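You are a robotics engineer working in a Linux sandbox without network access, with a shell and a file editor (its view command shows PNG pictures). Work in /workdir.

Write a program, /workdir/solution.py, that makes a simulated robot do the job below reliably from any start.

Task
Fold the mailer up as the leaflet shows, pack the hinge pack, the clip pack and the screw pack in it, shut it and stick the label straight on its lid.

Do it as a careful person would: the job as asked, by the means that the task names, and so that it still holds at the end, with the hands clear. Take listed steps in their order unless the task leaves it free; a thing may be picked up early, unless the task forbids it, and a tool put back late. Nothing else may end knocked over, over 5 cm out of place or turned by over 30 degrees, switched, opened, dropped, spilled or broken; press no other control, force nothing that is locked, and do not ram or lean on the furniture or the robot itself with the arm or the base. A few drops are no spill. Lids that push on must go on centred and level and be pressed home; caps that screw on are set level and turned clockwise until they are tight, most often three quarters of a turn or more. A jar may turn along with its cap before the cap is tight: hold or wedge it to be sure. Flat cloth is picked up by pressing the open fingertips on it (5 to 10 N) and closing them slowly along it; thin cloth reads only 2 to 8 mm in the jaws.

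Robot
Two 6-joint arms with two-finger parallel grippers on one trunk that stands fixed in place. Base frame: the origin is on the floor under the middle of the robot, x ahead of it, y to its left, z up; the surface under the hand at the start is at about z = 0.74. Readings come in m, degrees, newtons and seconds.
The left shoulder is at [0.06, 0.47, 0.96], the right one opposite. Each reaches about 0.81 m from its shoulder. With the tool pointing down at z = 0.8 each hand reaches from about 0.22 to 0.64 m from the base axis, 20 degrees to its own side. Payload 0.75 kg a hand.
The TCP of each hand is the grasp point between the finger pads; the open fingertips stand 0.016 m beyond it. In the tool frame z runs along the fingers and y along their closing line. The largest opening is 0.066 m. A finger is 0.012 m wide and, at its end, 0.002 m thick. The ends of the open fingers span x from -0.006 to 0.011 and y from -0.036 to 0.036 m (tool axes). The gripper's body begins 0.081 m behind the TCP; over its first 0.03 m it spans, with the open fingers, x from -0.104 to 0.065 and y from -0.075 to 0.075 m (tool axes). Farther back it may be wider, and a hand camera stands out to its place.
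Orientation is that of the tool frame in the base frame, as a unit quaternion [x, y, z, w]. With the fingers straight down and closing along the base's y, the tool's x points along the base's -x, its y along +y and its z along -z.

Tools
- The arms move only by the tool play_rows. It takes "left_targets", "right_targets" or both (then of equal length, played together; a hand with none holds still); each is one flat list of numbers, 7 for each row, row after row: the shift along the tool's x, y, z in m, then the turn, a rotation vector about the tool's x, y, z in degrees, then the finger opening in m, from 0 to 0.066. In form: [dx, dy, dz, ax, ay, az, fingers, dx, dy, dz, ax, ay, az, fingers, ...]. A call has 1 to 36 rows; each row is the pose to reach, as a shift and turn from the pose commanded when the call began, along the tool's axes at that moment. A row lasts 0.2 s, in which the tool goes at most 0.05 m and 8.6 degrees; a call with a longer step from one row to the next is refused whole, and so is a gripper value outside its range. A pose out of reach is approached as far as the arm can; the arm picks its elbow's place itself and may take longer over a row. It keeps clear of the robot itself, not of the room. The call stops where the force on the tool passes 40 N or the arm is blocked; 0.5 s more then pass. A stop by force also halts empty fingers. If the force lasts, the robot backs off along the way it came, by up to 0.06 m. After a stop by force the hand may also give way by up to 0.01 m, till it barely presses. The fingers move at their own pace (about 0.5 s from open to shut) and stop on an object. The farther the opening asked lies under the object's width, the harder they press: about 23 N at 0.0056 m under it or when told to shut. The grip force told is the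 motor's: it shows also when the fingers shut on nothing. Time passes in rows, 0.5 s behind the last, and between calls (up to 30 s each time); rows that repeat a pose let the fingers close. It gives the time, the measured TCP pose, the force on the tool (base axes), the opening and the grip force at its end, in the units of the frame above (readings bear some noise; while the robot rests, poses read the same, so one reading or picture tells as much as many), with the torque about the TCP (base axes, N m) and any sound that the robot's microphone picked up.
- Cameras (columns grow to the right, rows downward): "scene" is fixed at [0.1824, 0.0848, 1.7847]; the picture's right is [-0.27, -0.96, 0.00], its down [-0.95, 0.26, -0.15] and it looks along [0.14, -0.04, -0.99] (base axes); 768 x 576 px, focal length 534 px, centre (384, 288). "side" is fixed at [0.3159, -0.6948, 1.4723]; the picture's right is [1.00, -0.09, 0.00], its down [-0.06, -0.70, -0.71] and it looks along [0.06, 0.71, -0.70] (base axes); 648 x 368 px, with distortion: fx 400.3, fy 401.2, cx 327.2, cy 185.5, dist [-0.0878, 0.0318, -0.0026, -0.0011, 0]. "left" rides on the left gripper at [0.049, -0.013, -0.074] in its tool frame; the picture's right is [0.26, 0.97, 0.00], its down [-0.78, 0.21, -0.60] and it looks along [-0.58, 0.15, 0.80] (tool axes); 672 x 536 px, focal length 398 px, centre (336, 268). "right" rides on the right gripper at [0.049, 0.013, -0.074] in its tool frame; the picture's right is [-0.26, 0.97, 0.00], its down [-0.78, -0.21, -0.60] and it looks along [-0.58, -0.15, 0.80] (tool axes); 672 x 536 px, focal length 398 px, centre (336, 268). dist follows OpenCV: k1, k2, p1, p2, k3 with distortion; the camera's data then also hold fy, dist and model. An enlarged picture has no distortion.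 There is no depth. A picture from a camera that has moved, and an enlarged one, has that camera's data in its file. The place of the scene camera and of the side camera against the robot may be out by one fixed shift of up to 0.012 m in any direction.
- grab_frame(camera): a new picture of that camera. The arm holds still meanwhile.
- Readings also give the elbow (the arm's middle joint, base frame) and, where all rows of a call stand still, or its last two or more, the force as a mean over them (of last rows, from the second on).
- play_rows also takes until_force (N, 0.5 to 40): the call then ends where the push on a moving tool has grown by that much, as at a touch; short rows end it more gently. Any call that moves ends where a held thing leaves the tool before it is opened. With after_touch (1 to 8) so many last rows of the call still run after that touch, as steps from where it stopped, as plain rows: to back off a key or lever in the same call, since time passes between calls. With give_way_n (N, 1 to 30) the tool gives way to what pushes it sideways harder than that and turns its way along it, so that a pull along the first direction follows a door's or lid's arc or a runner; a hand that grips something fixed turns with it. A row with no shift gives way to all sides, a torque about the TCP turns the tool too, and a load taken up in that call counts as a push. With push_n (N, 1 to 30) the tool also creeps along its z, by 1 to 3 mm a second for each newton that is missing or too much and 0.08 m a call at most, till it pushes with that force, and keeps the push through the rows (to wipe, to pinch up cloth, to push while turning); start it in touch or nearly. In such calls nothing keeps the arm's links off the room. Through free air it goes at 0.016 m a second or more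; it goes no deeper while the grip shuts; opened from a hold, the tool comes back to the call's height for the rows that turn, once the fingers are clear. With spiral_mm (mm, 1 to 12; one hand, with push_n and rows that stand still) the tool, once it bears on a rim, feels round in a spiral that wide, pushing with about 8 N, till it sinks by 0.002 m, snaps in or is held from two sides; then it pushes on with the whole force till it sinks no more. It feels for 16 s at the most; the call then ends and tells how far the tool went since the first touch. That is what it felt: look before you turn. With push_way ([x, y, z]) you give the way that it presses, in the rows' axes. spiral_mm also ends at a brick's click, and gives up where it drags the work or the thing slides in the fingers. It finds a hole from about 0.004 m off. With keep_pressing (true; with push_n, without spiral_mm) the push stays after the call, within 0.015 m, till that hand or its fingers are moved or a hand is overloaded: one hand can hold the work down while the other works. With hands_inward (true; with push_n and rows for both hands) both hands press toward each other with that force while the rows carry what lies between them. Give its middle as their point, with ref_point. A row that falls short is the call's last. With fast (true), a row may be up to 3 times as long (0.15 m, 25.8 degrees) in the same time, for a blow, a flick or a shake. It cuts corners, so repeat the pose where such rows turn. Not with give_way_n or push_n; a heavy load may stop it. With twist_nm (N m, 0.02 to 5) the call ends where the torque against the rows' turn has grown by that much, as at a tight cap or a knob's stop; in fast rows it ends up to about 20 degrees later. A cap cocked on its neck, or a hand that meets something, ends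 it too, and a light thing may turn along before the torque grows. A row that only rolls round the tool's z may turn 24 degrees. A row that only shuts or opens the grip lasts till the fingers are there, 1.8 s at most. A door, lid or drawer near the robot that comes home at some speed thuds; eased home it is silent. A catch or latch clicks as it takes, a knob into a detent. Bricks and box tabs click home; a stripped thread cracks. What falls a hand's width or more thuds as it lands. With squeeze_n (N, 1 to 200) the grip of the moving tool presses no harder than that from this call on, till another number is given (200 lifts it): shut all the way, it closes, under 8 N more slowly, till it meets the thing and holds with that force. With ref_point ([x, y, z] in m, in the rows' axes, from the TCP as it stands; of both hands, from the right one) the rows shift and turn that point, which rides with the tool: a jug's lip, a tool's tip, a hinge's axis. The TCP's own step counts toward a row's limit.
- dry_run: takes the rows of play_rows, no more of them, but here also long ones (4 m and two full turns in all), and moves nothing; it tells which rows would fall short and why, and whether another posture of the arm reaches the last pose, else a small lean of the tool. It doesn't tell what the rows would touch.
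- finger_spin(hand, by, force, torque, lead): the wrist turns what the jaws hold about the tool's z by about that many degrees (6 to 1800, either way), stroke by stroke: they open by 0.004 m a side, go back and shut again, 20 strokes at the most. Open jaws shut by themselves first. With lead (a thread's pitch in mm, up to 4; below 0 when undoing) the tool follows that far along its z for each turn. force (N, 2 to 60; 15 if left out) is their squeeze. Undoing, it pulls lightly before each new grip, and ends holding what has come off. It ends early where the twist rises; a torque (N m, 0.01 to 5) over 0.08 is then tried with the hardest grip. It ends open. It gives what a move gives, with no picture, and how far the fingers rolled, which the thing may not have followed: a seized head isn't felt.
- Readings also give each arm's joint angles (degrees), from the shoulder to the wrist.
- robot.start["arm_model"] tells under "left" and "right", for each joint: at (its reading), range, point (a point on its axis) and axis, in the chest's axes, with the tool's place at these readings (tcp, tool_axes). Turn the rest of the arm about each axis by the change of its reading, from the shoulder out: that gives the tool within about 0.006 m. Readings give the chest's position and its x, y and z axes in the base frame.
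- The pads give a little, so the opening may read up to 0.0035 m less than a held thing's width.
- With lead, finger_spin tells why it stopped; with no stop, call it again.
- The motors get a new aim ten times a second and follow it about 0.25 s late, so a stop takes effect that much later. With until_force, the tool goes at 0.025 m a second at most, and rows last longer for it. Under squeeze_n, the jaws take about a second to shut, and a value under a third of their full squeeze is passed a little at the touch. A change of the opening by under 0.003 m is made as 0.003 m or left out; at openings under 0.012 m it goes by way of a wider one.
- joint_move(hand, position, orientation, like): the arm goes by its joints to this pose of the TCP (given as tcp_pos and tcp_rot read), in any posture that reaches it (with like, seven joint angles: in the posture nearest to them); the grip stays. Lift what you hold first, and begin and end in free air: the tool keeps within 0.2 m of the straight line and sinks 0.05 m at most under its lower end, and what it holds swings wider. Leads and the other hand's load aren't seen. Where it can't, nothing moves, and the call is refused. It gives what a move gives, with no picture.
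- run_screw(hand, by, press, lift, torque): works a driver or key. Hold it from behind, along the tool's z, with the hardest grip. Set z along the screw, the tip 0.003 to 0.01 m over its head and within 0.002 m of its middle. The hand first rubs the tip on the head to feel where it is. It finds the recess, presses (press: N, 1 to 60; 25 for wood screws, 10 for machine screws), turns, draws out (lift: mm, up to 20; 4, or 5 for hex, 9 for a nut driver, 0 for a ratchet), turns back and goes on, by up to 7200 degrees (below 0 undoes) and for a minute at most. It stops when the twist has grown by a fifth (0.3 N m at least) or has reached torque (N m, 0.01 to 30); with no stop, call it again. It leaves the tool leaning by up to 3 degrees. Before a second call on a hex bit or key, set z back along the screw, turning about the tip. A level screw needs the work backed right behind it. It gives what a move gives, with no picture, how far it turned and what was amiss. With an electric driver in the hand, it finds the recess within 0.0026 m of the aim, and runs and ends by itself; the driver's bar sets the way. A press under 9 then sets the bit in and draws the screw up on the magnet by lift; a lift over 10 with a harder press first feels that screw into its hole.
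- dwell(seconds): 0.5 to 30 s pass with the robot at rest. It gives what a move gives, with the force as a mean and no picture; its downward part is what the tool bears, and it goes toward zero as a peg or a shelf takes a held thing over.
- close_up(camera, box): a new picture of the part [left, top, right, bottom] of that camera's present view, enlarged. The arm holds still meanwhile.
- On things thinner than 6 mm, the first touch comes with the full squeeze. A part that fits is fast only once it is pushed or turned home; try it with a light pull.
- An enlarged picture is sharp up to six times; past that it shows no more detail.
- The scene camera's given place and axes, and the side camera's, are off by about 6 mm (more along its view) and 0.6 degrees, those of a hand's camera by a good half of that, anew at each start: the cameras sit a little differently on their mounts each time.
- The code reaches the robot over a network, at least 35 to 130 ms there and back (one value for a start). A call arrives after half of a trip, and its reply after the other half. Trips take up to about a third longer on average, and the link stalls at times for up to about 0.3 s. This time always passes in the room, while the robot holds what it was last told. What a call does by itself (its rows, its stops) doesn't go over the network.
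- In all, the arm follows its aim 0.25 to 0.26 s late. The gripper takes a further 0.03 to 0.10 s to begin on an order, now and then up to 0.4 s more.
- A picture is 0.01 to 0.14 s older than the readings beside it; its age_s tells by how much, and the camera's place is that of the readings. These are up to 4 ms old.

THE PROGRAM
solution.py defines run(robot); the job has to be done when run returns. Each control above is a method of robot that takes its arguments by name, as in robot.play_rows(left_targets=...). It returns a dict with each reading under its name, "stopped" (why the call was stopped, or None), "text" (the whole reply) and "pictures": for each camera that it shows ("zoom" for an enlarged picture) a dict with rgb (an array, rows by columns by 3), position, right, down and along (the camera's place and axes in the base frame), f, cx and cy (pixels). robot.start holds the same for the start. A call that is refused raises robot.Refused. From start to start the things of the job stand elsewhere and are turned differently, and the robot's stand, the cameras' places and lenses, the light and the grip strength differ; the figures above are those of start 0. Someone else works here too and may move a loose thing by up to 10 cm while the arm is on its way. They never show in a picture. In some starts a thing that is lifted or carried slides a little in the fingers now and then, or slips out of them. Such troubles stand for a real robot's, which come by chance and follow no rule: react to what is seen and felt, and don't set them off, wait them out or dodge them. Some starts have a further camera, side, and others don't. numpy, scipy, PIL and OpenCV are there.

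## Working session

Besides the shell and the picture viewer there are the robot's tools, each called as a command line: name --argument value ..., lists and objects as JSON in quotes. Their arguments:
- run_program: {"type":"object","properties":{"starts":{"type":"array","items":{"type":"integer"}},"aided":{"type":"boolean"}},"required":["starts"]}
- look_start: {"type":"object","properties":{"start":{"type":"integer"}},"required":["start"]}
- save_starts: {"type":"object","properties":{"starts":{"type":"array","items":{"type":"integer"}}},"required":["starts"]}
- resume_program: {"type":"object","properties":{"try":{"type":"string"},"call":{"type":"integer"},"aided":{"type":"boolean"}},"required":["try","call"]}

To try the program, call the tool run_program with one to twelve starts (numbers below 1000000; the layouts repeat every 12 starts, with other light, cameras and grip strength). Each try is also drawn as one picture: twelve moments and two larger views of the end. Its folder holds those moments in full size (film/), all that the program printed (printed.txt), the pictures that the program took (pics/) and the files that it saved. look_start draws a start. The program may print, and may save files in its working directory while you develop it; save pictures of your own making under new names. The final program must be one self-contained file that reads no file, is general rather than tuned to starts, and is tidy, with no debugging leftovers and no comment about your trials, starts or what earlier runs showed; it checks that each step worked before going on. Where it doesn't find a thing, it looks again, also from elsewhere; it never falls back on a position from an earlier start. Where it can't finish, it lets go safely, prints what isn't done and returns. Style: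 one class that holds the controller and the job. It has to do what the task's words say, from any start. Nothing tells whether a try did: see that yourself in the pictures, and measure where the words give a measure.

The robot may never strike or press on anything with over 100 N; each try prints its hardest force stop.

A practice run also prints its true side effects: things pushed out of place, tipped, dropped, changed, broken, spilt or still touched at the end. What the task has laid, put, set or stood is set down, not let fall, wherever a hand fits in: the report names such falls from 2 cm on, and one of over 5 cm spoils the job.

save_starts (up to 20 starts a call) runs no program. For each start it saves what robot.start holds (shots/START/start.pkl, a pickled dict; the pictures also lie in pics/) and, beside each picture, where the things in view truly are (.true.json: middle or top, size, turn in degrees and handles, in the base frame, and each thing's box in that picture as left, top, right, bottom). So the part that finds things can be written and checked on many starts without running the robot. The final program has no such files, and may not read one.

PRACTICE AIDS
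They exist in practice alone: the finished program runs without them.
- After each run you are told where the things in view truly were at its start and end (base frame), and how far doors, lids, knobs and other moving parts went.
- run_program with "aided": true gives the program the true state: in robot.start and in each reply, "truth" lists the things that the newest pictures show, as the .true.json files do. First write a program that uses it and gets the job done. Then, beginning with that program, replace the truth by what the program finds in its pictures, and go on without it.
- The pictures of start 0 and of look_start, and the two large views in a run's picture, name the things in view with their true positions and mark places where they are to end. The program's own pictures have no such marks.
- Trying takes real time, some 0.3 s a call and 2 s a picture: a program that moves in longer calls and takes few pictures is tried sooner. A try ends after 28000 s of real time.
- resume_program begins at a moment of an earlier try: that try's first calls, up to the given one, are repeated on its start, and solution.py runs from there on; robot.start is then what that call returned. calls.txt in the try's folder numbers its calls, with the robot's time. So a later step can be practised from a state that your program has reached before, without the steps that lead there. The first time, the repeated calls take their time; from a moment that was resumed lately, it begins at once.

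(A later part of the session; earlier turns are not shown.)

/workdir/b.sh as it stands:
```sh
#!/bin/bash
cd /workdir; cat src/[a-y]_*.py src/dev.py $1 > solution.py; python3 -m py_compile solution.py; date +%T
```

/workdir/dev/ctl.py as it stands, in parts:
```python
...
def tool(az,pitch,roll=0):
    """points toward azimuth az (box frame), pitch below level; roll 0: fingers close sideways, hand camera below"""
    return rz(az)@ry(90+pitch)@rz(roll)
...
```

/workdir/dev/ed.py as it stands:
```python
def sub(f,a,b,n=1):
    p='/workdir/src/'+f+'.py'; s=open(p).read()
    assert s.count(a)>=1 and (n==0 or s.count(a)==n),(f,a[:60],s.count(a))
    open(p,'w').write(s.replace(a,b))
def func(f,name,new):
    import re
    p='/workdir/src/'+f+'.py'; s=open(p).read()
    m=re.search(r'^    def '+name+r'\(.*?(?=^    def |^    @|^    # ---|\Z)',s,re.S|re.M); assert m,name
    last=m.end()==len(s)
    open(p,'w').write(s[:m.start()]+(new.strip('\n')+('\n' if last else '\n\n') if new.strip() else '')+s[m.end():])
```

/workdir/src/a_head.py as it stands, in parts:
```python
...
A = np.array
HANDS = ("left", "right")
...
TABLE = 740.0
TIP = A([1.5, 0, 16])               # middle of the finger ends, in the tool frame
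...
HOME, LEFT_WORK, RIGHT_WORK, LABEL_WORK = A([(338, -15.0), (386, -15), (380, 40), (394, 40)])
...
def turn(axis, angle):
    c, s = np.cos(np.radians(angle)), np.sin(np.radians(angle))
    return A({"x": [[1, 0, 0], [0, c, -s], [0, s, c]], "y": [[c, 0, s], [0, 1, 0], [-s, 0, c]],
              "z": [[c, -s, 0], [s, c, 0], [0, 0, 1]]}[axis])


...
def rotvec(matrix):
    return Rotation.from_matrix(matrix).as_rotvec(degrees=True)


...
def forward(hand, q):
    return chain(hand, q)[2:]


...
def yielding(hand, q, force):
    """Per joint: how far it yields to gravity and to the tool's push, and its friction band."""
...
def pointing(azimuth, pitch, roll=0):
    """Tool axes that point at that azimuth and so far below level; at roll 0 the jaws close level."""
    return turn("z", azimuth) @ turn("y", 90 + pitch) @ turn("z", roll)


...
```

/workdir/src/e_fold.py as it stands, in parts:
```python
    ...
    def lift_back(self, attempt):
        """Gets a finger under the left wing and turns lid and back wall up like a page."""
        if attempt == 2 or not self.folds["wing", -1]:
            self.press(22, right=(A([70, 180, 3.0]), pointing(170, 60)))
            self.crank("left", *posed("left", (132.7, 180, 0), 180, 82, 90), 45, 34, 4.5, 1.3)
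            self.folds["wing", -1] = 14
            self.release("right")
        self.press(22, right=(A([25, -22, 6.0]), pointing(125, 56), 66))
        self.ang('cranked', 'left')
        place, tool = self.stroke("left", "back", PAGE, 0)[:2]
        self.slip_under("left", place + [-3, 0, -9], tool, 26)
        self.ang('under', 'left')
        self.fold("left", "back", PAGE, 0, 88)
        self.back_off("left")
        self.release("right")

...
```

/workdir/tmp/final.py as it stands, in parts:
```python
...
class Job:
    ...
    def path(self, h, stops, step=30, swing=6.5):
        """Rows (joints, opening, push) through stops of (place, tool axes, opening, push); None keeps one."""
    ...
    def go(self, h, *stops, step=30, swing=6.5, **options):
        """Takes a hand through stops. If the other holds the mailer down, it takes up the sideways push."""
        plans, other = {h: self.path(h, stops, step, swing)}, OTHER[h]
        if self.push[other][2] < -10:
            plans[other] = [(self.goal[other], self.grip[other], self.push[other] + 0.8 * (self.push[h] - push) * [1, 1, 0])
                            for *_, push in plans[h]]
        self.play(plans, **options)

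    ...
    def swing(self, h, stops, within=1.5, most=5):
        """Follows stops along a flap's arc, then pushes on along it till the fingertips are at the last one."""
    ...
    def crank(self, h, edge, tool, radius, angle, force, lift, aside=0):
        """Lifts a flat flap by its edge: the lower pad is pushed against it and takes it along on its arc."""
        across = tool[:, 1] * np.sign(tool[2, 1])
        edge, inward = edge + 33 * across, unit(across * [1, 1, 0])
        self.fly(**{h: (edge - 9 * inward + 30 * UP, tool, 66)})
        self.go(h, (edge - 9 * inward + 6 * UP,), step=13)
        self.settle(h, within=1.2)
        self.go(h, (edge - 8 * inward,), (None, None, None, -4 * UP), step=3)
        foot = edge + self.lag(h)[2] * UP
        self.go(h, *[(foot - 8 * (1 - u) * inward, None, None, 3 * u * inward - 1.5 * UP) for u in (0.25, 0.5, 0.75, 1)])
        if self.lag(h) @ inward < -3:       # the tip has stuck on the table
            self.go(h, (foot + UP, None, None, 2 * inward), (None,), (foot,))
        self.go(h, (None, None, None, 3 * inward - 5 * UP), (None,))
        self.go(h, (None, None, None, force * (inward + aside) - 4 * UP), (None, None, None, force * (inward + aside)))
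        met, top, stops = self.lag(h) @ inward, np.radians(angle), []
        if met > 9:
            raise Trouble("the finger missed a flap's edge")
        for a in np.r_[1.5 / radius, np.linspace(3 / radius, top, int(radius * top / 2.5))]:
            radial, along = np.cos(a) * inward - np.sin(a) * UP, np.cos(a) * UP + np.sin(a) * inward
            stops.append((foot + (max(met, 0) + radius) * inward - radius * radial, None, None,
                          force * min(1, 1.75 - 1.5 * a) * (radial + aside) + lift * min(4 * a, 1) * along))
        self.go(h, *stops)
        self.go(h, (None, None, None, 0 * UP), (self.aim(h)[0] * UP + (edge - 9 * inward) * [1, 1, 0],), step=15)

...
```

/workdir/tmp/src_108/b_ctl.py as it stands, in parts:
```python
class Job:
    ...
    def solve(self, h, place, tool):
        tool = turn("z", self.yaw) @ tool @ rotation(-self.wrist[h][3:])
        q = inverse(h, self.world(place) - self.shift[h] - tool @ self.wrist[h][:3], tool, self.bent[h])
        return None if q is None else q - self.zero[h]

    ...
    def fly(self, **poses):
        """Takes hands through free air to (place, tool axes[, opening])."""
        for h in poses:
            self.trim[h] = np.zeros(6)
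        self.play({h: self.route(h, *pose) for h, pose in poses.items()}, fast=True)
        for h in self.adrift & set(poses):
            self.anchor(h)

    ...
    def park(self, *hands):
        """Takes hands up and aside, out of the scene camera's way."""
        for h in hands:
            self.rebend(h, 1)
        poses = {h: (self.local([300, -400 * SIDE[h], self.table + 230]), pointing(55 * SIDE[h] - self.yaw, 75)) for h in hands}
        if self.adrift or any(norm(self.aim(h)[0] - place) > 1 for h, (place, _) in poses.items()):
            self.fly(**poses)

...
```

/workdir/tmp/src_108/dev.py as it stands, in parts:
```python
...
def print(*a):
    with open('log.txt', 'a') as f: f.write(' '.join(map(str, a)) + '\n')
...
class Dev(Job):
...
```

```bash
cd /workdir && for k in '6.5' '4.0'; do grep -h "^crank $k" runs/103_*/log.txt runs/108_*/log.txt | sed -E 's/.*\[//; s/\]//' | awk '{printf "%.0f/%.0f/%.0f ", $1,$2,$3}' | fold -w 200; echo; done; cat > dev/t1.py <<'E'
def margin(j,tag,h,home,place,tool,push=(0,0,0),op=0):
    j.origin,j.yaw=A([*home,TABLE]),-90.
    origin,axes=j.sent[h]; origin=origin-axes@TIP; rows=[]
    shifts=[-20,-10,0,10,20,30,40,50,60]
    for s in shifts:
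        q=j.solve(h,A(place,float)+[0,-s,0],tool)
        if q is None: break
        sag,band=yielding(h,q,turn('z',j.yaw)@A(push,float))
        p,t=forward(h,q-sag)
        rows+=[*map(float,(p-t@TIP-origin)@axes/1000),*map(float,rotvec(axes.T@t)),op/1000]
    try: r=j.robot.dry_run(**{h+'_targets':rows})['text']
    except Exception as e: r='REFUSED '+str(e)
    m=re.findall(r'row (\d+)',r); sh=re.findall(r'short by ([\d.]+)',r)
    q=j.solve(h,A(place,float),tool)
    mount=(A(place)+A([[-115,s,-97] for s in (-22,22)])@tool.T)[:,1].max()
    print(tag,'margin',round(shifts[min(map(int,m))-1]-1000*float(sh[0])) if m else None,'mount',round(mount),q.round())
def main(robot):
    j=Dev(robot); j.origin,j.yaw=A([*HOME,TABLE]),-90.
    j.park(*HANDS)
    j.fly(right=(A([25,-22,160.]),pointing(100,60),66))
    for az in (70,90,100,110,140,155):
        for p,y in ((55,-22),(55,-14),(50,-4),(45,8),(40,20)):
            margin(j,f'holder {az} {p} {y}','right',HOME,(25,y,6),pointing(az,p),(0,0,-22),66)
E
./b.sh dev/t1.py
```

```text
-22/51/3 0/-6/-5 1/-1/1 3/6/6 1/1/3 1/-1/1 -0/-3/-2 0/-1/1 1/1/3 -3/4/5 0/4/5 -0/-3/-1 -0/-0/1 1/-3/0 -0/5/8 0/0/2 -1/-2/0 1/-1/1 0/-1/2 0/-2/1 1/2/3 -3/8/2 -20/48/4 
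-2/0/-2 1/-2/1 1/2/-1 -1/-1/-1 -3/-3/2 1/0/1 1/-2/-0 -2/-1/-1 1/-3/-0 -2/-1/-1 -1/-2/1 1/-2/1 0/-1/1 -1/1/-1 3/-2/-2 1/-3/1 -2/-1/2 0/-1/0 -11/-10/2 -1/-1/1 2/-4/-1 -3/-2/-2 0/-3/-0 -1/-2/-0 -0/-0/0 -
0/-5/-1 2/0/-1 -1/-2/-1 -0/-0/1 2/-0/0 1/-0/0 1/-2/-0 -0/-3/1 -1/-1/-0 -2/-1/2 -2/-2/-2 -1/-2/1 -1/-0/1 -1/-2/1 -0/-2/-0 1/1/1 -1/-1/-0 -1/-2/1 -2/-1/-0 -4/-2/4 
20:19:17
```

resume_program --try "109_start59" --call 1

```text
start 59: the program ran to its end; ended at 2 s after 0 calls; force stops 0; side effects: none; picture: runs/111_start59/film.png
truly, at the start (base frame, m): mailer middle [0.342, 0.01, 0.741], turned -81.0 degrees; hinge pack middle [0.405, 0.233, 0.748], turned 148.0 degrees; mailer inside top [0.346, 0.011, 0.743], turned -81.0 degrees; clip pack middle [0.309, 0.279, 0.748], turned -5.0 degrees; screw pack middle [0.574, 0.427, 0.748], turned 124.0 degrees; label middle [0.455, -0.428, 0.815], turned -66.0 degrees; mailer right outer wall middle [0.362, -0.114, 0.741], turned to -0.0 degrees (shut 90.0, open 0.0); mailer right wall top middle [0.367, -0.145, 0.741], turned to 0.0 degrees (shut 90.0, open 0.0); mailer right front ear middle [0.282, -0.12, 0.741], turned to -0.0 degrees (shut 90.0, open 0.0); mailer right back ear middle [0.44, -0.095, 0.741], turned to 0.0 degrees (shut 90.0, open 0.0); mailer front wall middle [0.262, -0.003, 0.741], turned to -0.0 degrees (shut 90.0, open 0.0); mailer back wall middle [0.423, 0.023, 0.741], turned to -0.0 degrees (shut 90.0, open 0.0); mailer right inner wall middle [0.371, -0.175, 0.741], turned to 0.0 degrees (shut 90.0, open 0.0); mailer right lid wing middle [0.519, -0.07, 0.741], turned to 0.0 degrees (shut 90.0, open 0.0); mailer lid middle [0.502, 0.035, 0.741], turned to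 -0.0 degrees (shut 90.0, open 0.0); mailer left outer wall middle [0.322, 0.134, 0.741], turned to -0.0 degrees (shut 90.0, open 0.0)
truly, at the end (base frame, m): mailer middle [0.342, 0.01, 0.741], turned -81.0 degrees; hinge pack middle [0.405, 0.233, 0.748], turned 148.0 degrees; mailer inside top [0.346, 0.011, 0.743], turned -81.0 degrees; clip pack middle [0.309, 0.279, 0.748], turned -5.0 degrees; screw pack middle [0.574, 0.427, 0.748], turned 124.0 degrees; label middle [0.455, -0.428, 0.815], turned -66.0 degrees; label feeder middle [0.492, -0.411, 0.777], turned -66.0 degrees; mailer left inner wall middle [0.313, 0.195, 0.741], turned to 0.0 degrees (shut 90.0, open 0.0); mailer left wall top middle [0.317, 0.165, 0.741], turned to 0.0 degrees (shut 90.0, open 0.0); mailer right inner wall middle [0.371, -0.175, 0.741], turned to 0.0 degrees (shut 90.0, open 0.0); mailer right wall top middle [0.367, -0.145, 0.741], turned to 0.0 degrees (shut 90.0, open 0.0); mailer left outer wall middle [0.322, 0.134, 0.741], turned to -0.0 degrees (shut 90.0, open 0.0); mailer left back ear middle [0.403, 0.14, 0.741], turned to 0.0 degrees (shut 90.0, open 0.0); mailer right front ear middle [0.282, -0.12, 0.741], turned to -0.0 degrees (shut 90.0, open 0.0); mailer left front ear middle [0.244, 0.114, 0.741], turned to -0.0 degrees (shut 90.0, open 0.0); mailer right outer wall middle [0.362, -0.114, 0.741], turned to -0.0 degrees (shut 90.0, open 0.0)
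truly, parts that move: mailer right outer wall turns from 90 (shut) to 0 (open) degrees: -0 at the start, -0 to -0 on the way, -0 at the end; mailer right wall top turns from 90 (shut) to 0 (open) degrees: 0 at the start, 0 to 0 on the way, 0 at the end; mailer right front ear turns from 90 (shut) to 0 (open) degrees: -0 at the start, -0 to -0 on the way, -0 at the end; mailer right back ear turns from 90 (shut) to 0 (open) degrees: 0 at the start, 0 to 0 on the way, 0 at the end; mailer front wall turns from 90 (shut) to 0 (open) degrees: -0 at the start, -0 to -0 on the way, -0 at the end; mailer back wall turns from 90 (shut) to 0 (open) degrees: -0 at the start, -0 to -0 on the way, -0 at the end; mailer right inner wall turns from 90 (shut) to 0 (open) degrees: 0 at the start, 0 to 0 on the way, 0 at the end; mailer right lid wing turns from 90 (shut) to 0 (open) degrees: 0 at the start, 0 to 0 on the way, 0 at the end
```

```bash
cd /workdir && grep -v '^~' runs/111_start59/log.txt | cut -c1-160
```

```text
Traceback (most recent call last):
  File "solution.py", line 1948, in run
    try: main(robot)
  File "solution.py", line 2038, in main
    j=Dev(robot); j.origin,j.yaw=A([*HOME,TABLE]),-90.
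  File "solution.py", line 1908, in __init__
    super().__init__(robot); s.cams=dict(robot.start['pictures'])
  File "solution.py", line 377, in __init__
    self.scene = View(robot.start["pictures"]["scene"])
KeyError: 'scene'
```

run_program --starts '[59]'

```text
start 59: the program ran to its end; ended at 10 s after 34 calls; force stops 0; side effects: none; picture: runs/112_start59/film.png
truly, at the start (base frame, m): mailer middle [0.342, 0.01, 0.741], turned -81.0 degrees; hinge pack middle [0.405, 0.233, 0.748], turned 148.0 degrees; mailer inside top [0.346, 0.011, 0.743], turned -81.0 degrees; clip pack middle [0.309, 0.279, 0.748], turned -5.0 degrees; screw pack middle [0.574, 0.427, 0.748], turned 124.0 degrees; label middle [0.455, -0.428, 0.815], turned -66.0 degrees; mailer right outer wall middle [0.362, -0.114, 0.741], turned to -0.0 degrees (shut 90.0, open 0.0); mailer right wall top middle [0.367, -0.145, 0.741], turned to 0.0 degrees (shut 90.0, open 0.0); mailer right front ear middle [0.282, -0.12, 0.741], turned to -0.0 degrees (shut 90.0, open 0.0); mailer right back ear middle [0.44, -0.095, 0.741], turned to 0.0 degrees (shut 90.0, open 0.0); mailer front wall middle [0.262, -0.003, 0.741], turned to -0.0 degrees (shut 90.0, open 0.0); mailer back wall middle [0.423, 0.023, 0.741], turned to -0.0 degrees (shut 90.0, open 0.0); mailer right inner wall middle [0.371, -0.175, 0.741], turned to 0.0 degrees (shut 90.0, open 0.0); mailer right lid wing middle [0.519, -0.07, 0.741], turned to 0.0 degrees (shut 90.0, open 0.0); mailer lid middle [0.502, 0.035, 0.741], turned to -0.0 degrees (shut 90.0, open 0.0); mailer left outer wall middle [0.322, 0.134, 0.741], turned to -0.0 degrees (shut 90.0, open 0.0)
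truly, at the end (base frame, m): mailer middle [0.342, 0.01, 0.741], turned -81.0 degrees; hinge pack middle [0.405, 0.233, 0.748], turned 148.0 degrees; mailer inside top [0.346, 0.011, 0.743], turned -81.0 degrees; clip pack middle [0.309, 0.279, 0.748], turned -5.0 degrees; screw pack middle [0.574, 0.427, 0.748], turned 124.0 degrees; label middle [0.455, -0.428, 0.815], turned -66.0 degrees; mailer front wall middle [0.262, -0.003, 0.741], turned to -0.0 degrees (shut 90.0, open 0.0); mailer right front ear middle [0.282, -0.12, 0.741], turned to -0.0 degrees (shut 90.0, open 0.0); mailer right outer wall middle [0.362, -0.114, 0.741], turned to -0.0 degrees (shut 90.0, open 0.0); mailer right wall top middle [0.367, -0.145, 0.741], turned to 0.0 degrees (shut 90.0, open 0.0); mailer right back ear middle [0.44, -0.095, 0.741], turned to 0.0 degrees (shut 90.0, open 0.0); mailer back wall middle [0.423, 0.023, 0.741], turned to -0.0 degrees (shut 90.0, open 0.0); mailer right inner wall middle [0.371, -0.175, 0.741], turned to 0.0 degrees (shut 90.0, open 0.0); mailer left front ear middle [0.244, 0.114, 0.741], turned to -0.0 degrees (shut 90.0, open 0.0); mailer left outer wall middle [0.322, 0.134, 0.741], turned to -0.0 degrees (shut 90.0, open 0.0); mailer right lid wing middle [0.519, -0.07, 0.741], turned to 0.0 degrees (shut 90.0, open 0.0)
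truly, parts that move: mailer right outer wall turns from 90 (shut) to 0 (open) degrees: -0 at the start, -0 to -0 on the way, -0 at the end; mailer right wall top turns from 90 (shut) to 0 (open) degrees: 0 at the start, 0 to 0 on the way, 0 at the end; mailer right front ear turns from 90 (shut) to 0 (open) degrees: -0 at the start, -0 to -0 on the way, -0 at the end; mailer right back ear turns from 90 (shut) to 0 (open) degrees: 0 at the start, 0 to 0 on the way, 0 at the end; mailer front wall turns from 90 (shut) to 0 (open) degrees: -0 at the start, -0 to -0 on the way, -0 at the end; mailer back wall turns from 90 (shut) to 0 (open) degrees: -0 at the start, -0 to -0 on the way, -0 at the end; mailer right inner wall turns from 90 (shut) to 0 (open) degrees: 0 at the start, 0 to 0 on the way, 0 at the end; mailer right lid wing turns from 90 (shut) to 0 (open) degrees: 0 at the start, 0 to 0 on the way, 0 at the end
```

```bash
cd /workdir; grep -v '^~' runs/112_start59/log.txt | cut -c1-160
```

```text
holder 70 55 -22 margin 15 mount 22 [ 73.  48.  82. -41.  60. 118.]
holder 70 55 -14 margin 23 mount 30 [ 73.  48.  81. -42.  60. 117.]
holder 70 50 -4 margin 23 mount 28 [ 73.  50.  80. -47.  62. 120.]
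holder 70 45 8 margin 18 mount 27 [ 73.  53.  78. -51.  65. 123.]
holder 70 40 20 margin 12 mount 27 [ 74.  55.  76. -56.  67. 125.]
holder 90 55 -22 margin 13 mount 17 [ 73.  42.  95. -52.  44. 111.]
holder 90 55 -14 margin 21 mount 25 [ 72.  42.  94. -51.  44. 110.]
holder 90 50 -4 margin 14 mount 22 [ 72.  44.  94. -59.  46. 117.]
holder 90 45 8 margin 8 mount 21 [ 73.  45.  94. -66.  48. 123.]
holder 90 40 20 margin 2 mount 20 [ 73.  47.  94. -73.  50. 128.]
holder 100 55 -22 margin 15 mount 20 [ 72.  40. 100. -58.  37. 108.]
holder 100 55 -14 margin 23 mount 28 [ 71.  40. 100. -58.  36. 107.]
holder 100 50 -4 margin 15 mount 25 [ 71.  41. 100. -67.  38. 117.]
holder 100 45 8 margin 9 mount 24 [ 71.  43. 101. -76.  40. 125.]
holder 100 40 20 margin 4 mount 23 [ 71.  44. 101. -85.  42. 132.]
holder 110 55 -22 margin 20 mount 22 [ 70.  37. 105. -65.  29. 106.]
holder 110 55 -14 margin 28 mount 30 [ 69.  38. 104. -64.  29. 105.]
holder 110 50 -4 margin 20 mount 28 [ 69.  39. 106. -78.  30. 118.]
holder 110 45 8 margin 15 mount 27 [ 69.  40. 106. -90.  32. 129.]
holder 110 40 20 margin 14 mount 27 [  69.   42.  107. -100.   36.  138.]
holder 140 55 -22 margin 24 mount 20 [  62.   34.  113. -102.    7.  112.]
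holder 140 55 -14 margin 31 mount 28 [  61.   34.  112. -100.    6.  109.]
holder 140 50 -4 margin 34 mount 29 [  60.   35.  114. -144.   11.  152.]
holder 140 45 8 margin 43 mount 33 [  59.   37.  116. -159.   18.  166.]
holder 140 40 20 margin 52 mount 37 [  58.   38.  117. -166.   25.  172.]
holder 155 55 -22 margin -43 mount 14 [  57.   34.  114.  115.    5. -121.]
holder 155 55 -14 margin -43 mount 22 [  56.   34.  113.  105.    5. -113.]
holder 155 50 -4 margin -54 mount 27 [  55.   35.  114.  144.   11. -152.]
holder 155 45 8 margin -74 mount 33 [  53.   37.  116.  152.   19. -162.]
holder 155 40 20 margin -69 mount 40 [  51.   39.  116.  155.   26. -166.]
```

```bash
cd /workdir && cat > tmp/e3.py <<'E'
import sys; sys.path.insert(0,'dev')
from ed import *
sub('e_fold','A([25, -22, 6.0]), pointing(125, 56), 66))','A([25, -16, 6.0]), pointing(110, 55), 66))')
sub('e_fold','''        self.go(h, *stops)
        print('crank\'''','''        self.swing(h, stops, within=3, most=2.5)
        print('crank\'''')
E
python3 tmp/e3.py; cat dev/final.py; cat dev/full.py; ./b.sh dev/full.py; rm -rf tmp/src_113; cp -r src tmp/src_113
```

```text
import glob,re,sys
s=''.join(open(f).read() for f in sorted(glob.glob('/workdir/src/[a-z]_*.py')))
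out=[]
for l in s.split('\n'):
    t=l.strip()
    if t.startswith(("print('","self.show(","self.ang(","self.snap(","self.check(","self.cost =")): continue
    out.append(l)
s='\n'.join(out).replace('self.attempts(what, tries)','range(tries)').replace('self.fit_error','errors_left').replace('errors_left','left_over')
s=re.sub(r'(\S)\n(    # -----)',r'\1\n\n\2',s).replace('class Job:\n\n    # ---','class Job:\n    # ---')
s=re.sub(r'(\S)\n(    def )',lambda m:m[0],s)
open(sys.argv[1] if sys.argv[1:] else '/workdir/solution.py','w').write(s)
def main(robot):
    finish(Dev(robot))
20:20:43
```

run_program --starts '[56,59,60,61,62,63,64,65,66,67,69,70]'

```text
start 56: the program ran to its end; ended at 1393 s after 760 calls; force stops 0; side effects: none; picture: runs/113_start56/film.png
truly, at the start (base frame, m): mailer middle [0.362, 0.045, 0.741], turned -106.0 degrees; hinge pack middle [0.403, 0.446, 0.748], turned 23.0 degrees; mailer inside top [0.365, 0.044, 0.743], turned -106.0 degrees; clip pack middle [0.505, 0.281, 0.748], turned -174.0 degrees; screw pack middle [0.555, 0.214, 0.748], turned 92.0 degrees; label middle [0.396, -0.329, 0.815], turned -90.0 degrees; mailer left inner wall middle [0.412, 0.226, 0.741], turned to 0.0 degrees (shut 90.0, open 0.0); mailer left wall top middle [0.404, 0.197, 0.741], turned to 0.0 degrees (shut 90.0, open 0.0); mailer left outer wall middle [0.395, 0.167, 0.741], turned to -0.0 degrees (shut 90.0, open 0.0); mailer left front ear middle [0.316, 0.181, 0.741], turned to -0.0 degrees (shut 90.0, open 0.0); mailer left back ear middle [0.471, 0.138, 0.741], turned to 0.0 degrees (shut 90.0, open 0.0); mailer right front ear middle [0.253, -0.047, 0.741], turned to -0.0 degrees (shut 90.0, open 0.0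); mailer right outer wall middle [0.328, -0.076, 0.741], turned to -0.0 degrees (shut 90.0, open 0.0); mailer right wall top middle [0.32, -0.106, 0.741], turned to 0.0 degrees (shut 90.0, open 0.0); mailer front wall middle [0.283, 0.067, 0.741], turned to 0.0 degrees (shut 90.0, open 0.0); mailer right inner wall middle [0.311, -0.135, 0.741], turned to 0.0 degrees (shut 90.0, open 0.0)
truly, at the end (base frame, m): mailer middle [0.386, 0.044, 0.741], turned -86.0 degrees; hinge pack middle [0.396, 0.0, 0.751], turned -176.0 degrees; mailer inside top [0.39, 0.045, 0.743], turned -86.0 degrees; clip pack middle [0.387, 0.098, 0.751], turned -176.0 degrees; screw pack middle [0.39, 0.051, 0.751], turned 5.0 degrees; label middle [0.387, 0.026, 0.796], turned -86.0 degrees; label feeder middle [0.436, -0.329, 0.777], turned -90.0 degrees; mailer left wall top middle [0.379, 0.139, 0.797], turned to 81.5 degrees (shut 90.0, open 0.0); mailer left front ear middle [0.348, 0.137, 0.768], turned to 89.5 degrees (shut 90.0, open 0.0); mailer left outer wall middle [0.379, 0.143, 0.769], turned to 89.6 degrees (shut 90.0, open 0.0); mailer left inner wall middle [0.379, 0.136, 0.771], turned to 97.7 degrees (shut 90.0, open 0.0); mailer left lid wing middle [0.38, 0.13, 0.774], turned to 93.4 degrees (shut 90.0, open 0.0); mailer left back ear middle [0.409, 0.141, 0.767], turned to 89.5 degrees (shut 90.0, open 0.0); mailer right wall top middle [0.393, -0.051, 0.796], turned to 94.3 degrees (shut 90.0, open 0.0); mailer right front ear middle [0.362, -0.053, 0.768], turned to 89.5 degrees (shut 90.0, open 0.0); mailer right outer wall middle [0.393, -0.054, 0.769], turned to 89.5 degrees (shut 90.0, open 0.0)
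truly, parts that move: mailer left inner wall turns from 90 (shut) to 0 (open) degrees: 0 at the start, 0 to 108.9 on the way, 97.7 at the end; mailer left wall top turns from 90 (shut) to 0 (open) degrees: 0 at the start, 0 to 98.8 on the way, 81.5 at the end; mailer left outer wall turns from 90 (shut) to 0 (open) degrees: -0 at the start, -0 to 90.5 on the way, 89.6 at the end; mailer left front ear turns from 90 (shut) to 0 (open) degrees: -0 at the start, -57.4 to 148.3 on the way, 89.5 at the end; mailer left back ear turns from 90 (shut) to 0 (open) degrees: 0 at the start, -27.4 to 145.9 on the way, 89.5 at the end; mailer right front ear turns from 90 (shut) to 0 (open) degrees: -0 at the start, -57.4 to 166.4 on the way, 89.5 at the end; mailer right outer wall turns from 90 (shut) to 0 (open) degrees: -0 at the start, -0 to 90.6 on the way, 89.5 at the end; mailer right wall top turns from 90 (shut) to 0 (open) degrees: 0 at the start, -0.9 to 98.8 on the way, 94.3 at the end

start 59: the program ran to its end; ended at 1270 s after 678 calls; force stops 0; side effects: none; picture: runs/113_start59/film.png
truly, at the start (base frame, m): mailer middle [0.342, 0.01, 0.741], turned -81.0 degrees; hinge pack middle [0.405, 0.233, 0.748], turned 148.0 degrees; mailer inside top [0.346, 0.011, 0.743], turned -81.0 degrees; clip pack middle [0.309, 0.279, 0.748], turned -5.0 degrees; screw pack middle [0.574, 0.427, 0.748], turned 124.0 degrees; label middle [0.455, -0.428, 0.815], turned -66.0 degrees; mailer right outer wall middle [0.362, -0.114, 0.741], turned to -0.0 degrees (shut 90.0, open 0.0); mailer right wall top middle [0.367, -0.145, 0.741], turned to 0.0 degrees (shut 90.0, open 0.0); mailer right front ear middle [0.282, -0.12, 0.741],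 turned to -0.0 degrees (shut 90.0, open 0.0); mailer right back ear middle [0.44, -0.095, 0.741], turned to 0.0 degrees (shut 90.0, open 0.0); mailer front wall middle [0.262, -0.003, 0.741], turned to -0.0 degrees (shut 90.0, open 0.0); mailer back wall middle [0.423, 0.023, 0.741], turned to -0.0 degrees (shut 90.0, open 0.0); mailer right inner wall middle [0.371, -0.175, 0.741], turned to 0.0 degrees (shut 90.0, open 0.0); mailer right lid wing middle [0.519, -0.07, 0.741], turned to 0.0 degrees (shut 90.0, open 0.0); mailer lid middle [0.502, 0.035, 0.741], turned to -0.0 degrees (shut 90.0, open 0.0); mailer left outer wall middle [0.322, 0.134, 0.741], turned to -0.0 degrees (shut 90.0, open 0.0)
truly, at the end (base frame, m): mailer middle [0.385, 0.042, 0.741], turned -90.0 degrees; hinge pack middle [0.388, -0.007, 0.751], turned 2.0 degrees; mailer inside top [0.389, 0.042, 0.743], turned -90.0 degrees; clip pack middle [0.394, 0.094, 0.751], turned 179.0 degrees; screw pack middle [0.392, 0.046, 0.751], turned -179.0 degrees; label middle [0.384, 0.022, 0.796], turned -90.0 degrees; label feeder middle [0.492, -0.411, 0.777], turned -66.0 degrees; mailer left wall top middle [0.385, 0.138, 0.797], turned to 81.1 degrees (shut 90.0, open 0.0); mailer left front ear middle [0.354, 0.138, 0.768], turned to 89.5 degrees (shut 90.0, open 0.0); mailer left outer wall middle [0.385, 0.141, 0.769], turned to 89.6 degrees (shut 90.0, open 0.0); mailer left inner wall middle [0.385, 0.134, 0.771], turned to 98.1 degrees (shut 90.0, open 0.0); mailer left lid wing middle [0.386, 0.126, 0.774], turned to 99.6 degrees (shut 90.0, open 0.0); mailer left back ear middle [0.415, 0.137, 0.767], turned to 89.5 degrees (shut 90.0, open 0.0); mailer right wall top middle [0.385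, -0.053, 0.796], turned to 93.7 degrees (shut 90.0, open 0.0); mailer right front ear middle [0.354, -0.053, 0.768], turned to 89.5 degrees (shut 90.0, open 0.0); mailer right outer wall middle [0.385, -0.056, 0.769], turned to 89.5 degrees (shut 90.0, open 0.0)
truly, parts that move: mailer right outer wall turns from 90 (shut) to 0 (open) degrees: -0 at the start, -0 to 90.6 on the way, 89.5 at the end; mailer right wall top turns from 90 (shut) to 0 (open) degrees: 0 at the start, -0.2 to 98.2 on the way, 93.7 at the end; mailer right front ear turns from 90 (shut) to 0 (open) degrees: -0 at the start, -45.6 to 164.8 on the way, 89.5 at the end; mailer right back ear turns from 90 (shut) to 0 (open) degrees: 0 at the start, -12.3 to 150.8 on the way, 89.5 at the end; mailer front wall turns from 90 (shut) to 0 (open) degrees: -0 at the start, -0 to 151.1 on the way, 89.4 at the end; mailer back wall turns from 90 (shut) to 0 (open) degrees: -0 at the start, -0 to 147.5 on the way, 91 at the end; mailer right inner wall turns from 90 (shut) to 0 (open) degrees: 0 at the start, 0 to 109.5 on the way, 85.6 at the end; mailer right lid wing turns from 90 (shut) to 0 (open) degrees: 0 at the start, -1.6 to 172 on the way, 102.6 at the end

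start 60: the program ran to its end; ended at 1255 s after 679 calls; force stops 0; side effects: none; picture: runs/113_start60/film.png
truly, at the start (base frame, m): mailer middle [0.317, 0.055, 0.741], turned -78.0 degrees; hinge pack middle [0.272, 0.342, 0.748], turned -142.0 degrees; mailer inside top [0.321, 0.055, 0.743], turned -78.0 degrees; clip pack middle [0.572, 0.273, 0.748], turned -105.0 degrees; screw pack middle [0.392, 0.307, 0.748], turned 17.0 degrees; label middle [0.462, -0.352, 0.815], turned -79.0 degrees; mailer right outer wall middle [0.343, -0.069, 0.741], turned to -0.0 degrees (shut 90.0, open 0.0); mailer right wall top middle [0.35, -0.099, 0.741], turned to 0.0 degrees (shut 90.0, open 0.0); mailer right back ear middle [0.42, -0.045, 0.741], turned to 0.0 degrees (shut 90.0, open 0.0); mailer right front ear middle [0.263, -0.078, 0.741], turned to -0.0 degrees (shut 90.0, open 0.0); mailer right inner wall middle [0.356, -0.128, 0.741], turned to 0.0 degrees (shut 90.0, open 0.0); mailer back wall middle [0.397, 0.072, 0.741], turned to -0.0 degrees (shut 90.0, open 0.0); mailer front wall middle [0.238, 0.038, 0.741], turned to 0.0 degrees (shut 90.0, open 0.0); mailer right lid wing middle [0.498, -0.016, 0.741], turned to 0.0 degrees (shut 90.0, open 0.0); mailer lid middle [0.475, 0.088, 0.741], turned to -0.0 degrees (shut 90.0, open 0.0); mailer left lid wing middle [0.454, 0.193, 0.741], turned to 0.0 degrees (shut 90.0, open 0.0)
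truly, at the end (base frame, m): mailer middle [0.382, 0.037, 0.741], turned -88.0 degrees; hinge pack middle [0.392, -0.01, 0.751], turned 3.0 degrees; mailer inside top [0.386, 0.037, 0.743], turned -88.0 degrees; clip pack middle [0.388, 0.091, 0.751], turned -179.0 degrees; screw pack middle [0.391, 0.042, 0.751], turned 2.0 degrees; label middle [0.383, 0.017, 0.796], turned -88.0 degrees; label feeder middle [0.501, -0.344, 0.777], turned -79.0 degrees; mailer left wall top middle [0.38, 0.133, 0.796], turned to 92.1 degrees (shut 90.0, open 0.0); mailer left front ear middle [0.349, 0.132, 0.768], turned to 89.5 degrees (shut 90.0, open 0.0); mailer left outer wall middle [0.38, 0.136, 0.769], turned to 89.5 degrees (shut 90.0, open 0.0); mailer left inner wall middle [0.38, 0.129, 0.769], turned to 87.2 degrees (shut 90.0, open 0.0); mailer left lid wing middle [0.381, 0.122, 0.774], turned to 96.1 degrees (shut 90.0, open 0.0); mailer left back ear middle [0.41, 0.133, 0.767], turned to 89.5 degrees (shut 90.0, open 0.0); mailer right wall top middle [0.385, -0.058, 0.796], turned to 94.4 degrees (shut 90.0, open 0.0); mailer right front ear middle [0.354, -0.059, 0.768], turned to 89.5 degrees (shut 90.0, open 0.0); mailer right outer wall middle [0.385, -0.061, 0.769], turned to 89.5 degrees (shut 90.0, open 0.0)
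truly, parts that move: mailer right outer wall turns from 90 (shut) to 0 (open) degrees: -0 at the start, -0 to 90.5 on the way, 89.5 at the end; mailer right wall top turns from 90 (shut) to 0 (open) degrees: 0 at the start, -0.2 to 99 on the way, 94.4 at the end; mailer right back ear turns from 90 (shut) to 0 (open) degrees: 0 at the start, -11 to 157.7 on the way, 89.5 at the end; mailer right front ear turns from 90 (shut) to 0 (open) degrees: -0 at the start, -59.4 to 161.4 on the way, 89.5 at the end; mailer right inner wall turns from 90 (shut) to 0 (open) degrees: 0 at the start, 0 to 109 on the way, 84.8 at the end; mailer back wall turns from 90 (shut) to 0 (open) degrees: -0 at the start, -0 to 146.7 on the way, 91 at the end; mailer front wall turns from 90 (shut) to 0 (open) degrees: 0 at the start, 0 to 155 on the way, 89.4 at the end; mailer right lid wing turns from 90 (shut) to 0 (open) degrees: 0 at the start, -1.3 to 172 on the way, 102.4 at the end

start 61: the program ran to its end; ended at 1259 s after 693 calls; force stops 0; side effects: none; picture: runs/113_start61/film.png
truly, at the start (base frame, m): mailer middle [0.378, -0.066, 0.741], turned -108.0 degrees; hinge pack middle [0.285, 0.295, 0.748], turned 98.0 degrees; mailer inside top [0.382, -0.067, 0.743], turned -108.0 degrees; clip pack middle [0.409, 0.444, 0.748], turned 17.0 degrees; screw pack middle [0.445, 0.286, 0.748], turned 161.0 degrees; label middle [0.438, -0.335, 0.815], turned -117.0 degrees; mailer front wall middle [0.301, -0.041, 0.741], turned to 0.0 degrees (shut 90.0, open 0.0); mailer right outer wall middle [0.339, -0.186, 0.741], turned to -0.0 degrees (shut 90.0, open 0.0); mailer right front ear middle [0.265, -0.154, 0.741], turned to -0.0 degrees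 (shut 90.0, open 0.0); mailer right wall top middle [0.33, -0.215, 0.741], turned to 0.0 degrees (shut 90.0, open 0.0); mailer back wall middle [0.456, -0.091, 0.741], turned to -0.0 degrees (shut 90.0, open 0.0); mailer right back ear middle [0.418, -0.204, 0.741], turned to 0.0 degrees (shut 90.0, open 0.0); mailer right inner wall middle [0.32, -0.244, 0.741], turned to 0.0 degrees (shut 90.0, open 0.0); mailer left front ear middle [0.339, 0.071, 0.741], turned to -0.0 degrees (shut 90.0, open 0.0); mailer left outer wall middle [0.417, 0.054, 0.741], turned to -0.0 degrees (shut 90.0, open 0.0); mailer left inner wall middle [0.436, 0.112, 0.741], turned to 0.0 degrees (shut 90.0, open 0.0)
truly, at the end (base frame, m): mailer middle [0.385, 0.046, 0.741], turned -90.0 degrees; hinge pack middle [0.387, -0.001, 0.751], turned 1.0 degrees; mailer inside top [0.389, 0.046, 0.743], turned -90.0 degrees; clip pack middle [0.388, 0.096, 0.751], turned 179.0 degrees; screw pack middle [0.388, 0.049, 0.751], turned 0.0 degrees; label middle [0.386, 0.025, 0.796], turned -90.0 degrees; label feeder middle [0.474, -0.354, 0.777], turned -117.0 degrees; mailer left wall top middle [0.385, 0.141, 0.797], turned to 81.4 degrees (shut 90.0, open 0.0); mailer left front ear middle [0.355, 0.141, 0.768], turned to 89.5 degrees (shut 90.0, open 0.0); mailer left outer wall middle [0.385, 0.144, 0.769], turned to 89.6 degrees (shut 90.0, open 0.0); mailer left inner wall middle [0.385, 0.137, 0.771], turned to 97.7 degrees (shut 90.0, open 0.0); mailer left lid wing middle [0.386, 0.132, 0.774], turned to 92.9 degrees (shut 90.0, open 0.0); mailer left back ear middle [0.415, 0.141, 0.767], turned to 89.5 degrees (shut 90.0, open 0.0); mailer right wall top middle [0.386, -0.049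, 0.796], turned to 93.7 degrees (shut 90.0, open 0.0); mailer right front ear middle [0.355, -0.049, 0.768], turned to 89.5 degrees (shut 90.0, open 0.0); mailer lid middle [0.386, 0.046, 0.794], turned to 91.5 degrees (shut 90.0, open 0.0)
truly, parts that move: mailer front wall turns from 90 (shut) to 0 (open) degrees: 0 at the start, 0 to 151.3 on the way, 89.4 at the end; mailer right outer wall turns from 90 (shut) to 0 (open) degrees: -0 at the start, -0 to 90.4 on the way, 89.5 at the end; mailer right front ear turns from 90 (shut) to 0 (open) degrees: -0 at the start, -46.2 to 157.8 on the way, 89.5 at the end; mailer right wall top turns from 90 (shut) to 0 (open) degrees: 0 at the start, -0.1 to 99 on the way, 93.7 at the end; mailer back wall turns from 90 (shut) to 0 (open) degrees: -0 at the start, -0 to 147.6 on the way, 91.1 at the end; mailer right back ear turns from 90 (shut) to 0 (open) degrees: 0 at the start, -12.4 to 149.7 on the way, 89.5 at the end; mailer right inner wall turns from 90 (shut) to 0 (open) degrees: 0 at the start, 0 to 109.4 on the way, 85.6 at the end; mailer left front ear turns from 90 (shut) to 0 (open) degrees: -0 at the start, -46.2 to 149.4 on the way, 89.5 at the end

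start 62: the program ran to its end; ended at 608 s after 355 calls; force stops 0; side effects: none; picture: runs/113_start62/film.png
truly, at the start (base frame, m): mailer middle [0.362, 0.025, 0.741], turned -60.0 degrees; hinge pack middle [0.578, 0.421, 0.748], turned 56.0 degrees; mailer inside top [0.366, 0.027, 0.743], turned -60.0 degrees; clip pack middle [0.495, 0.289, 0.748], turned 142.0 degrees; screw pack middle [0.389, 0.27, 0.748], turned 108.0 degrees; label middle [0.368, -0.345, 0.815], turned -82.0 degrees; mailer front wall middle [0.292, -0.016, 0.741], turned to 0.0 degrees (shut 90.0, open 0.0); mailer right front ear middle [0.352, -0.118, 0.741], turned to -0.0 degrees (shut 90.0, open 0.0); mailer right outer wall middle [0.425, -0.084, 0.741], turned to -0.0 degrees (shut 90.0, open 0.0); mailer right wall top middle [0.44, -0.111, 0.741], turned to 0.0 degrees (shut 90.0, open 0.0); mailer left lid wing middle [0.45, 0.199, 0.741], turned to 0.0 degrees (shut 90.0, open 0.0); mailer back wall middle [0.433, 0.066, 0.741], turned to -0.0 degrees (shut 90.0, open 0.0); mailer right inner wall middle [0.456, -0.137, 0.741], turned to 0.0 degrees (shut 90.0, open 0.0); mailer right back ear middle [0.491, -0.038, 0.741], turned to 0.0 degrees (shut 90.0, open 0.0); mailer left back ear middle [0.373, 0.168, 0.741], turned to 0.0 degrees (shut 90.0, open 0.0); mailer left front ear middle [0.234, 0.088, 0.741], turned to -0.0 degrees (shut 90.0, open 0.0)
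truly, at the end (base frame, m): mailer middle [0.383, -0.023, 0.741], turned -85.0 degrees; hinge pack middle [0.578, 0.421, 0.748], turned 56.0 degrees; mailer inside top [0.387, -0.023, 0.743], turned -85.0 degrees; clip pack middle [0.495, 0.289, 0.748], turned 142.0 degrees; screw pack middle [0.389, 0.27, 0.748], turned 108.0 degrees; label middle [0.368, -0.345, 0.815], turned -82.0 degrees; label feeder middle [0.408, -0.34, 0.777], turned -82.0 degrees; mailer right inner wall middle [0.398, -0.21, 0.742], turned to 0.0 degrees (shut 90.0, open 0.0); mailer right front ear middle [0.328, -0.144, 0.768], turned to -26.1 degrees (shut 90.0, open 0.0); mailer right wall top middle [0.395, -0.18, 0.742], turned to -0.0 degrees (shut 90.0, open 0.0); mailer right lid wing middle [0.458, -0.125, 0.849], turned to 0.1 degrees (shut 90.0, open 0.0); mailer left inner wall middle [0.367, 0.163, 0.742], turned to -0.0 degrees (shut 90.0, open 0.0); mailer right outer wall middle [0.393, -0.149, 0.742], turned to 0.0 degrees (shut 90.0, open 0.0); mailer left lid wing middle [0.436, 0.088, 0.85], turned to 14.6 degrees (shut 90.0, open 0.0); mailer left wall top middle [0.37, 0.133, 0.742], turned to 0.0 degrees (shut 90.0, open 0.0); mailer right back ear middle [0.45, -0.137, 0.767], turned to -1.0 degrees (shut 90.0, open 0.0)
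truly, parts that move: mailer front wall turns from 90 (shut) to 0 (open) degrees: 0 at the start, 0 to 152.5 on the way, 90.9 at the end; mailer right front ear turns from 90 (shut) to 0 (open) degrees: -0 at the start, -50.7 to -0 on the way, -26.1 at the end; mailer right outer wall turns from 90 (shut) to 0 (open) degrees: -0 at the start, -0 to 0.1 on the way, 0 at the end; mailer right wall top turns from 90 (shut) to 0 (open) degrees: 0 at the start, -0.1 to 0 on the way, -0 at the end; mailer left lid wing turns from 90 (shut) to 0 (open) degrees: 0 at the start, 0 to 35.5 on the way, 14.6 at the end; mailer back wall turns from 90 (shut) to 0 (open) degrees: -0 at the start, -0.1 to 141.6 on the way, 82.7 at the end; mailer right inner wall turns from 90 (shut) to 0 (open) degrees: 0 at the start, 0 to 0 on the way, 0 at the end; mailer right back ear turns from 90 (shut) to 0 (open) degrees: 0 at the start, -1.1 to 0.1 on the way, -1 at the end

start 63: the program ran to its end; ended at 1320 s after 727 calls; force stops 0; side effects: none; picture: runs/113_start63/film.png
truly, at the start (base frame, m): mailer middle [0.374, 0.008, 0.741], turned -57.0 degrees; hinge pack middle [0.638, 0.41, 0.748], turned 112.0 degrees; mailer inside top [0.378, 0.01, 0.743], turned -57.0 degrees; clip pack middle [0.365, 0.407, 0.748], turned 64.0 degrees; screw pack middle [0.53, 0.456, 0.748], turned 45.0 degrees; label middle [0.515, -0.35, 0.815], turned -95.0 degrees; mailer front wall middle [0.306, -0.036, 0.741], turned to -0.0 degrees (shut 90.0, open 0.0); mailer left front ear middle [0.243, 0.064, 0.741], turned to -0.0 degrees (shut 90.0, open 0.0); mailer left outer wall middle [0.306, 0.114, 0.741], turned to -0.0 degrees (shut 90.0, open 0.0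); mailer right front ear middle [0.371, -0.135, 0.741], turned to -0.0 degrees (shut 90.0, open 0.0); mailer left wall top middle [0.289, 0.14, 0.741], turned to 0.0 degrees (shut 90.0, open 0.0); mailer back wall middle [0.443, 0.053, 0.741], turned to -0.0 degrees (shut 90.0, open 0.0); mailer right outer wall middle [0.443, -0.097, 0.741], turned to -0.0 degrees (shut 90.0, open 0.0); mailer left inner wall middle [0.272, 0.165, 0.741], turned to 0.0 degrees (shut 90.0, open 0.0); mailer left back ear middle [0.377, 0.151, 0.741], turned to 0.0 degrees (shut 90.0, open 0.0); mailer right wall top middle [0.459, -0.123, 0.741], turned to 0.0 degrees (shut 90.0, open 0.0)
truly, at the end (base frame, m): mailer middle [0.389, 0.042, 0.741], turned -86.0 degrees; hinge pack middle [0.394, -0.006, 0.751], turned -175.0 degrees; mailer inside top [0.393, 0.042, 0.743], turned -86.0 degrees; clip pack middle [0.389, 0.097, 0.751], turned 5.0 degrees; screw pack middle [0.392, 0.043, 0.751], turned 4.0 degrees; label middle [0.391, 0.02, 0.796], turned -86.0 degrees; label feeder middle [0.555, -0.354, 0.777], turned -95.0 degrees; mailer left wall top middle [0.382, 0.137, 0.797], turned to 81.0 degrees (shut 90.0, open 0.0); mailer left front ear middle [0.352, 0.135, 0.768], turned to 89.5 degrees (shut 90.0, open 0.0); mailer left outer wall middle [0.382, 0.14, 0.769], turned to 89.6 degrees (shut 90.0, open 0.0); mailer left inner wall middle [0.382, 0.133, 0.771], turned to 98.2 degrees (shut 90.0, open 0.0); mailer left lid wing middle [0.383, 0.127, 0.774], turned to 94.5 degrees (shut 90.0, open 0.0); mailer left back ear middle [0.412, 0.139, 0.767], turned to 89.5 degrees (shut 90.0, open 0.0); mailer right wall top middle [0.396, -0.053, 0.796], turned to 93.8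 degrees (shut 90.0, open 0.0); mailer right front ear middle [0.365, -0.055, 0.768], turned to 89.5 degrees (shut 90.0, open 0.0); mailer right outer wall middle [0.396, -0.056, 0.769], turned to 89.5 degrees (shut 90.0, open 0.0)
truly, parts that move: mailer front wall turns from 90 (shut) to 0 (open) degrees: -0 at the start, -0 to 150.5 on the way, 89.3 at the end; mailer left front ear turns from 90 (shut) to 0 (open) degrees: -0 at the start, -43.3 to 153.5 on the way, 89.5 at the end; mailer left outer wall turns from 90 (shut) to 0 (open) degrees: -0 at the start, -0 to 90.7 on the way, 89.6 at the end; mailer right front ear turns from 90 (shut) to 0 (open) degrees: -0 at the start, -43.3 to 154.2 on the way, 89.5 at the end; mailer left wall top turns from 90 (shut) to 0 (open) degrees: 0 at the start, 0 to 98.3 on the way, 81 at the end; mailer back wall turns from 90 (shut) to 0 (open) degrees: -0 at the start, -0 to 146.9 on the way, 91.1 at the end; mailer right outer wall turns from 90 (shut) to 0 (open) degrees: -0 at the start, -0 to 90.6 on the way, 89.5 at the end; mailer left inner wall turns from 90 (shut) to 0 (open) degrees: 0 at the start, 0 to 109.2 on the way, 98.2 at the end

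start 64: the program ran to its end; ended at 1348 s after 753 calls; force stops 0; side effects: none; picture: runs/113_start64/film.png
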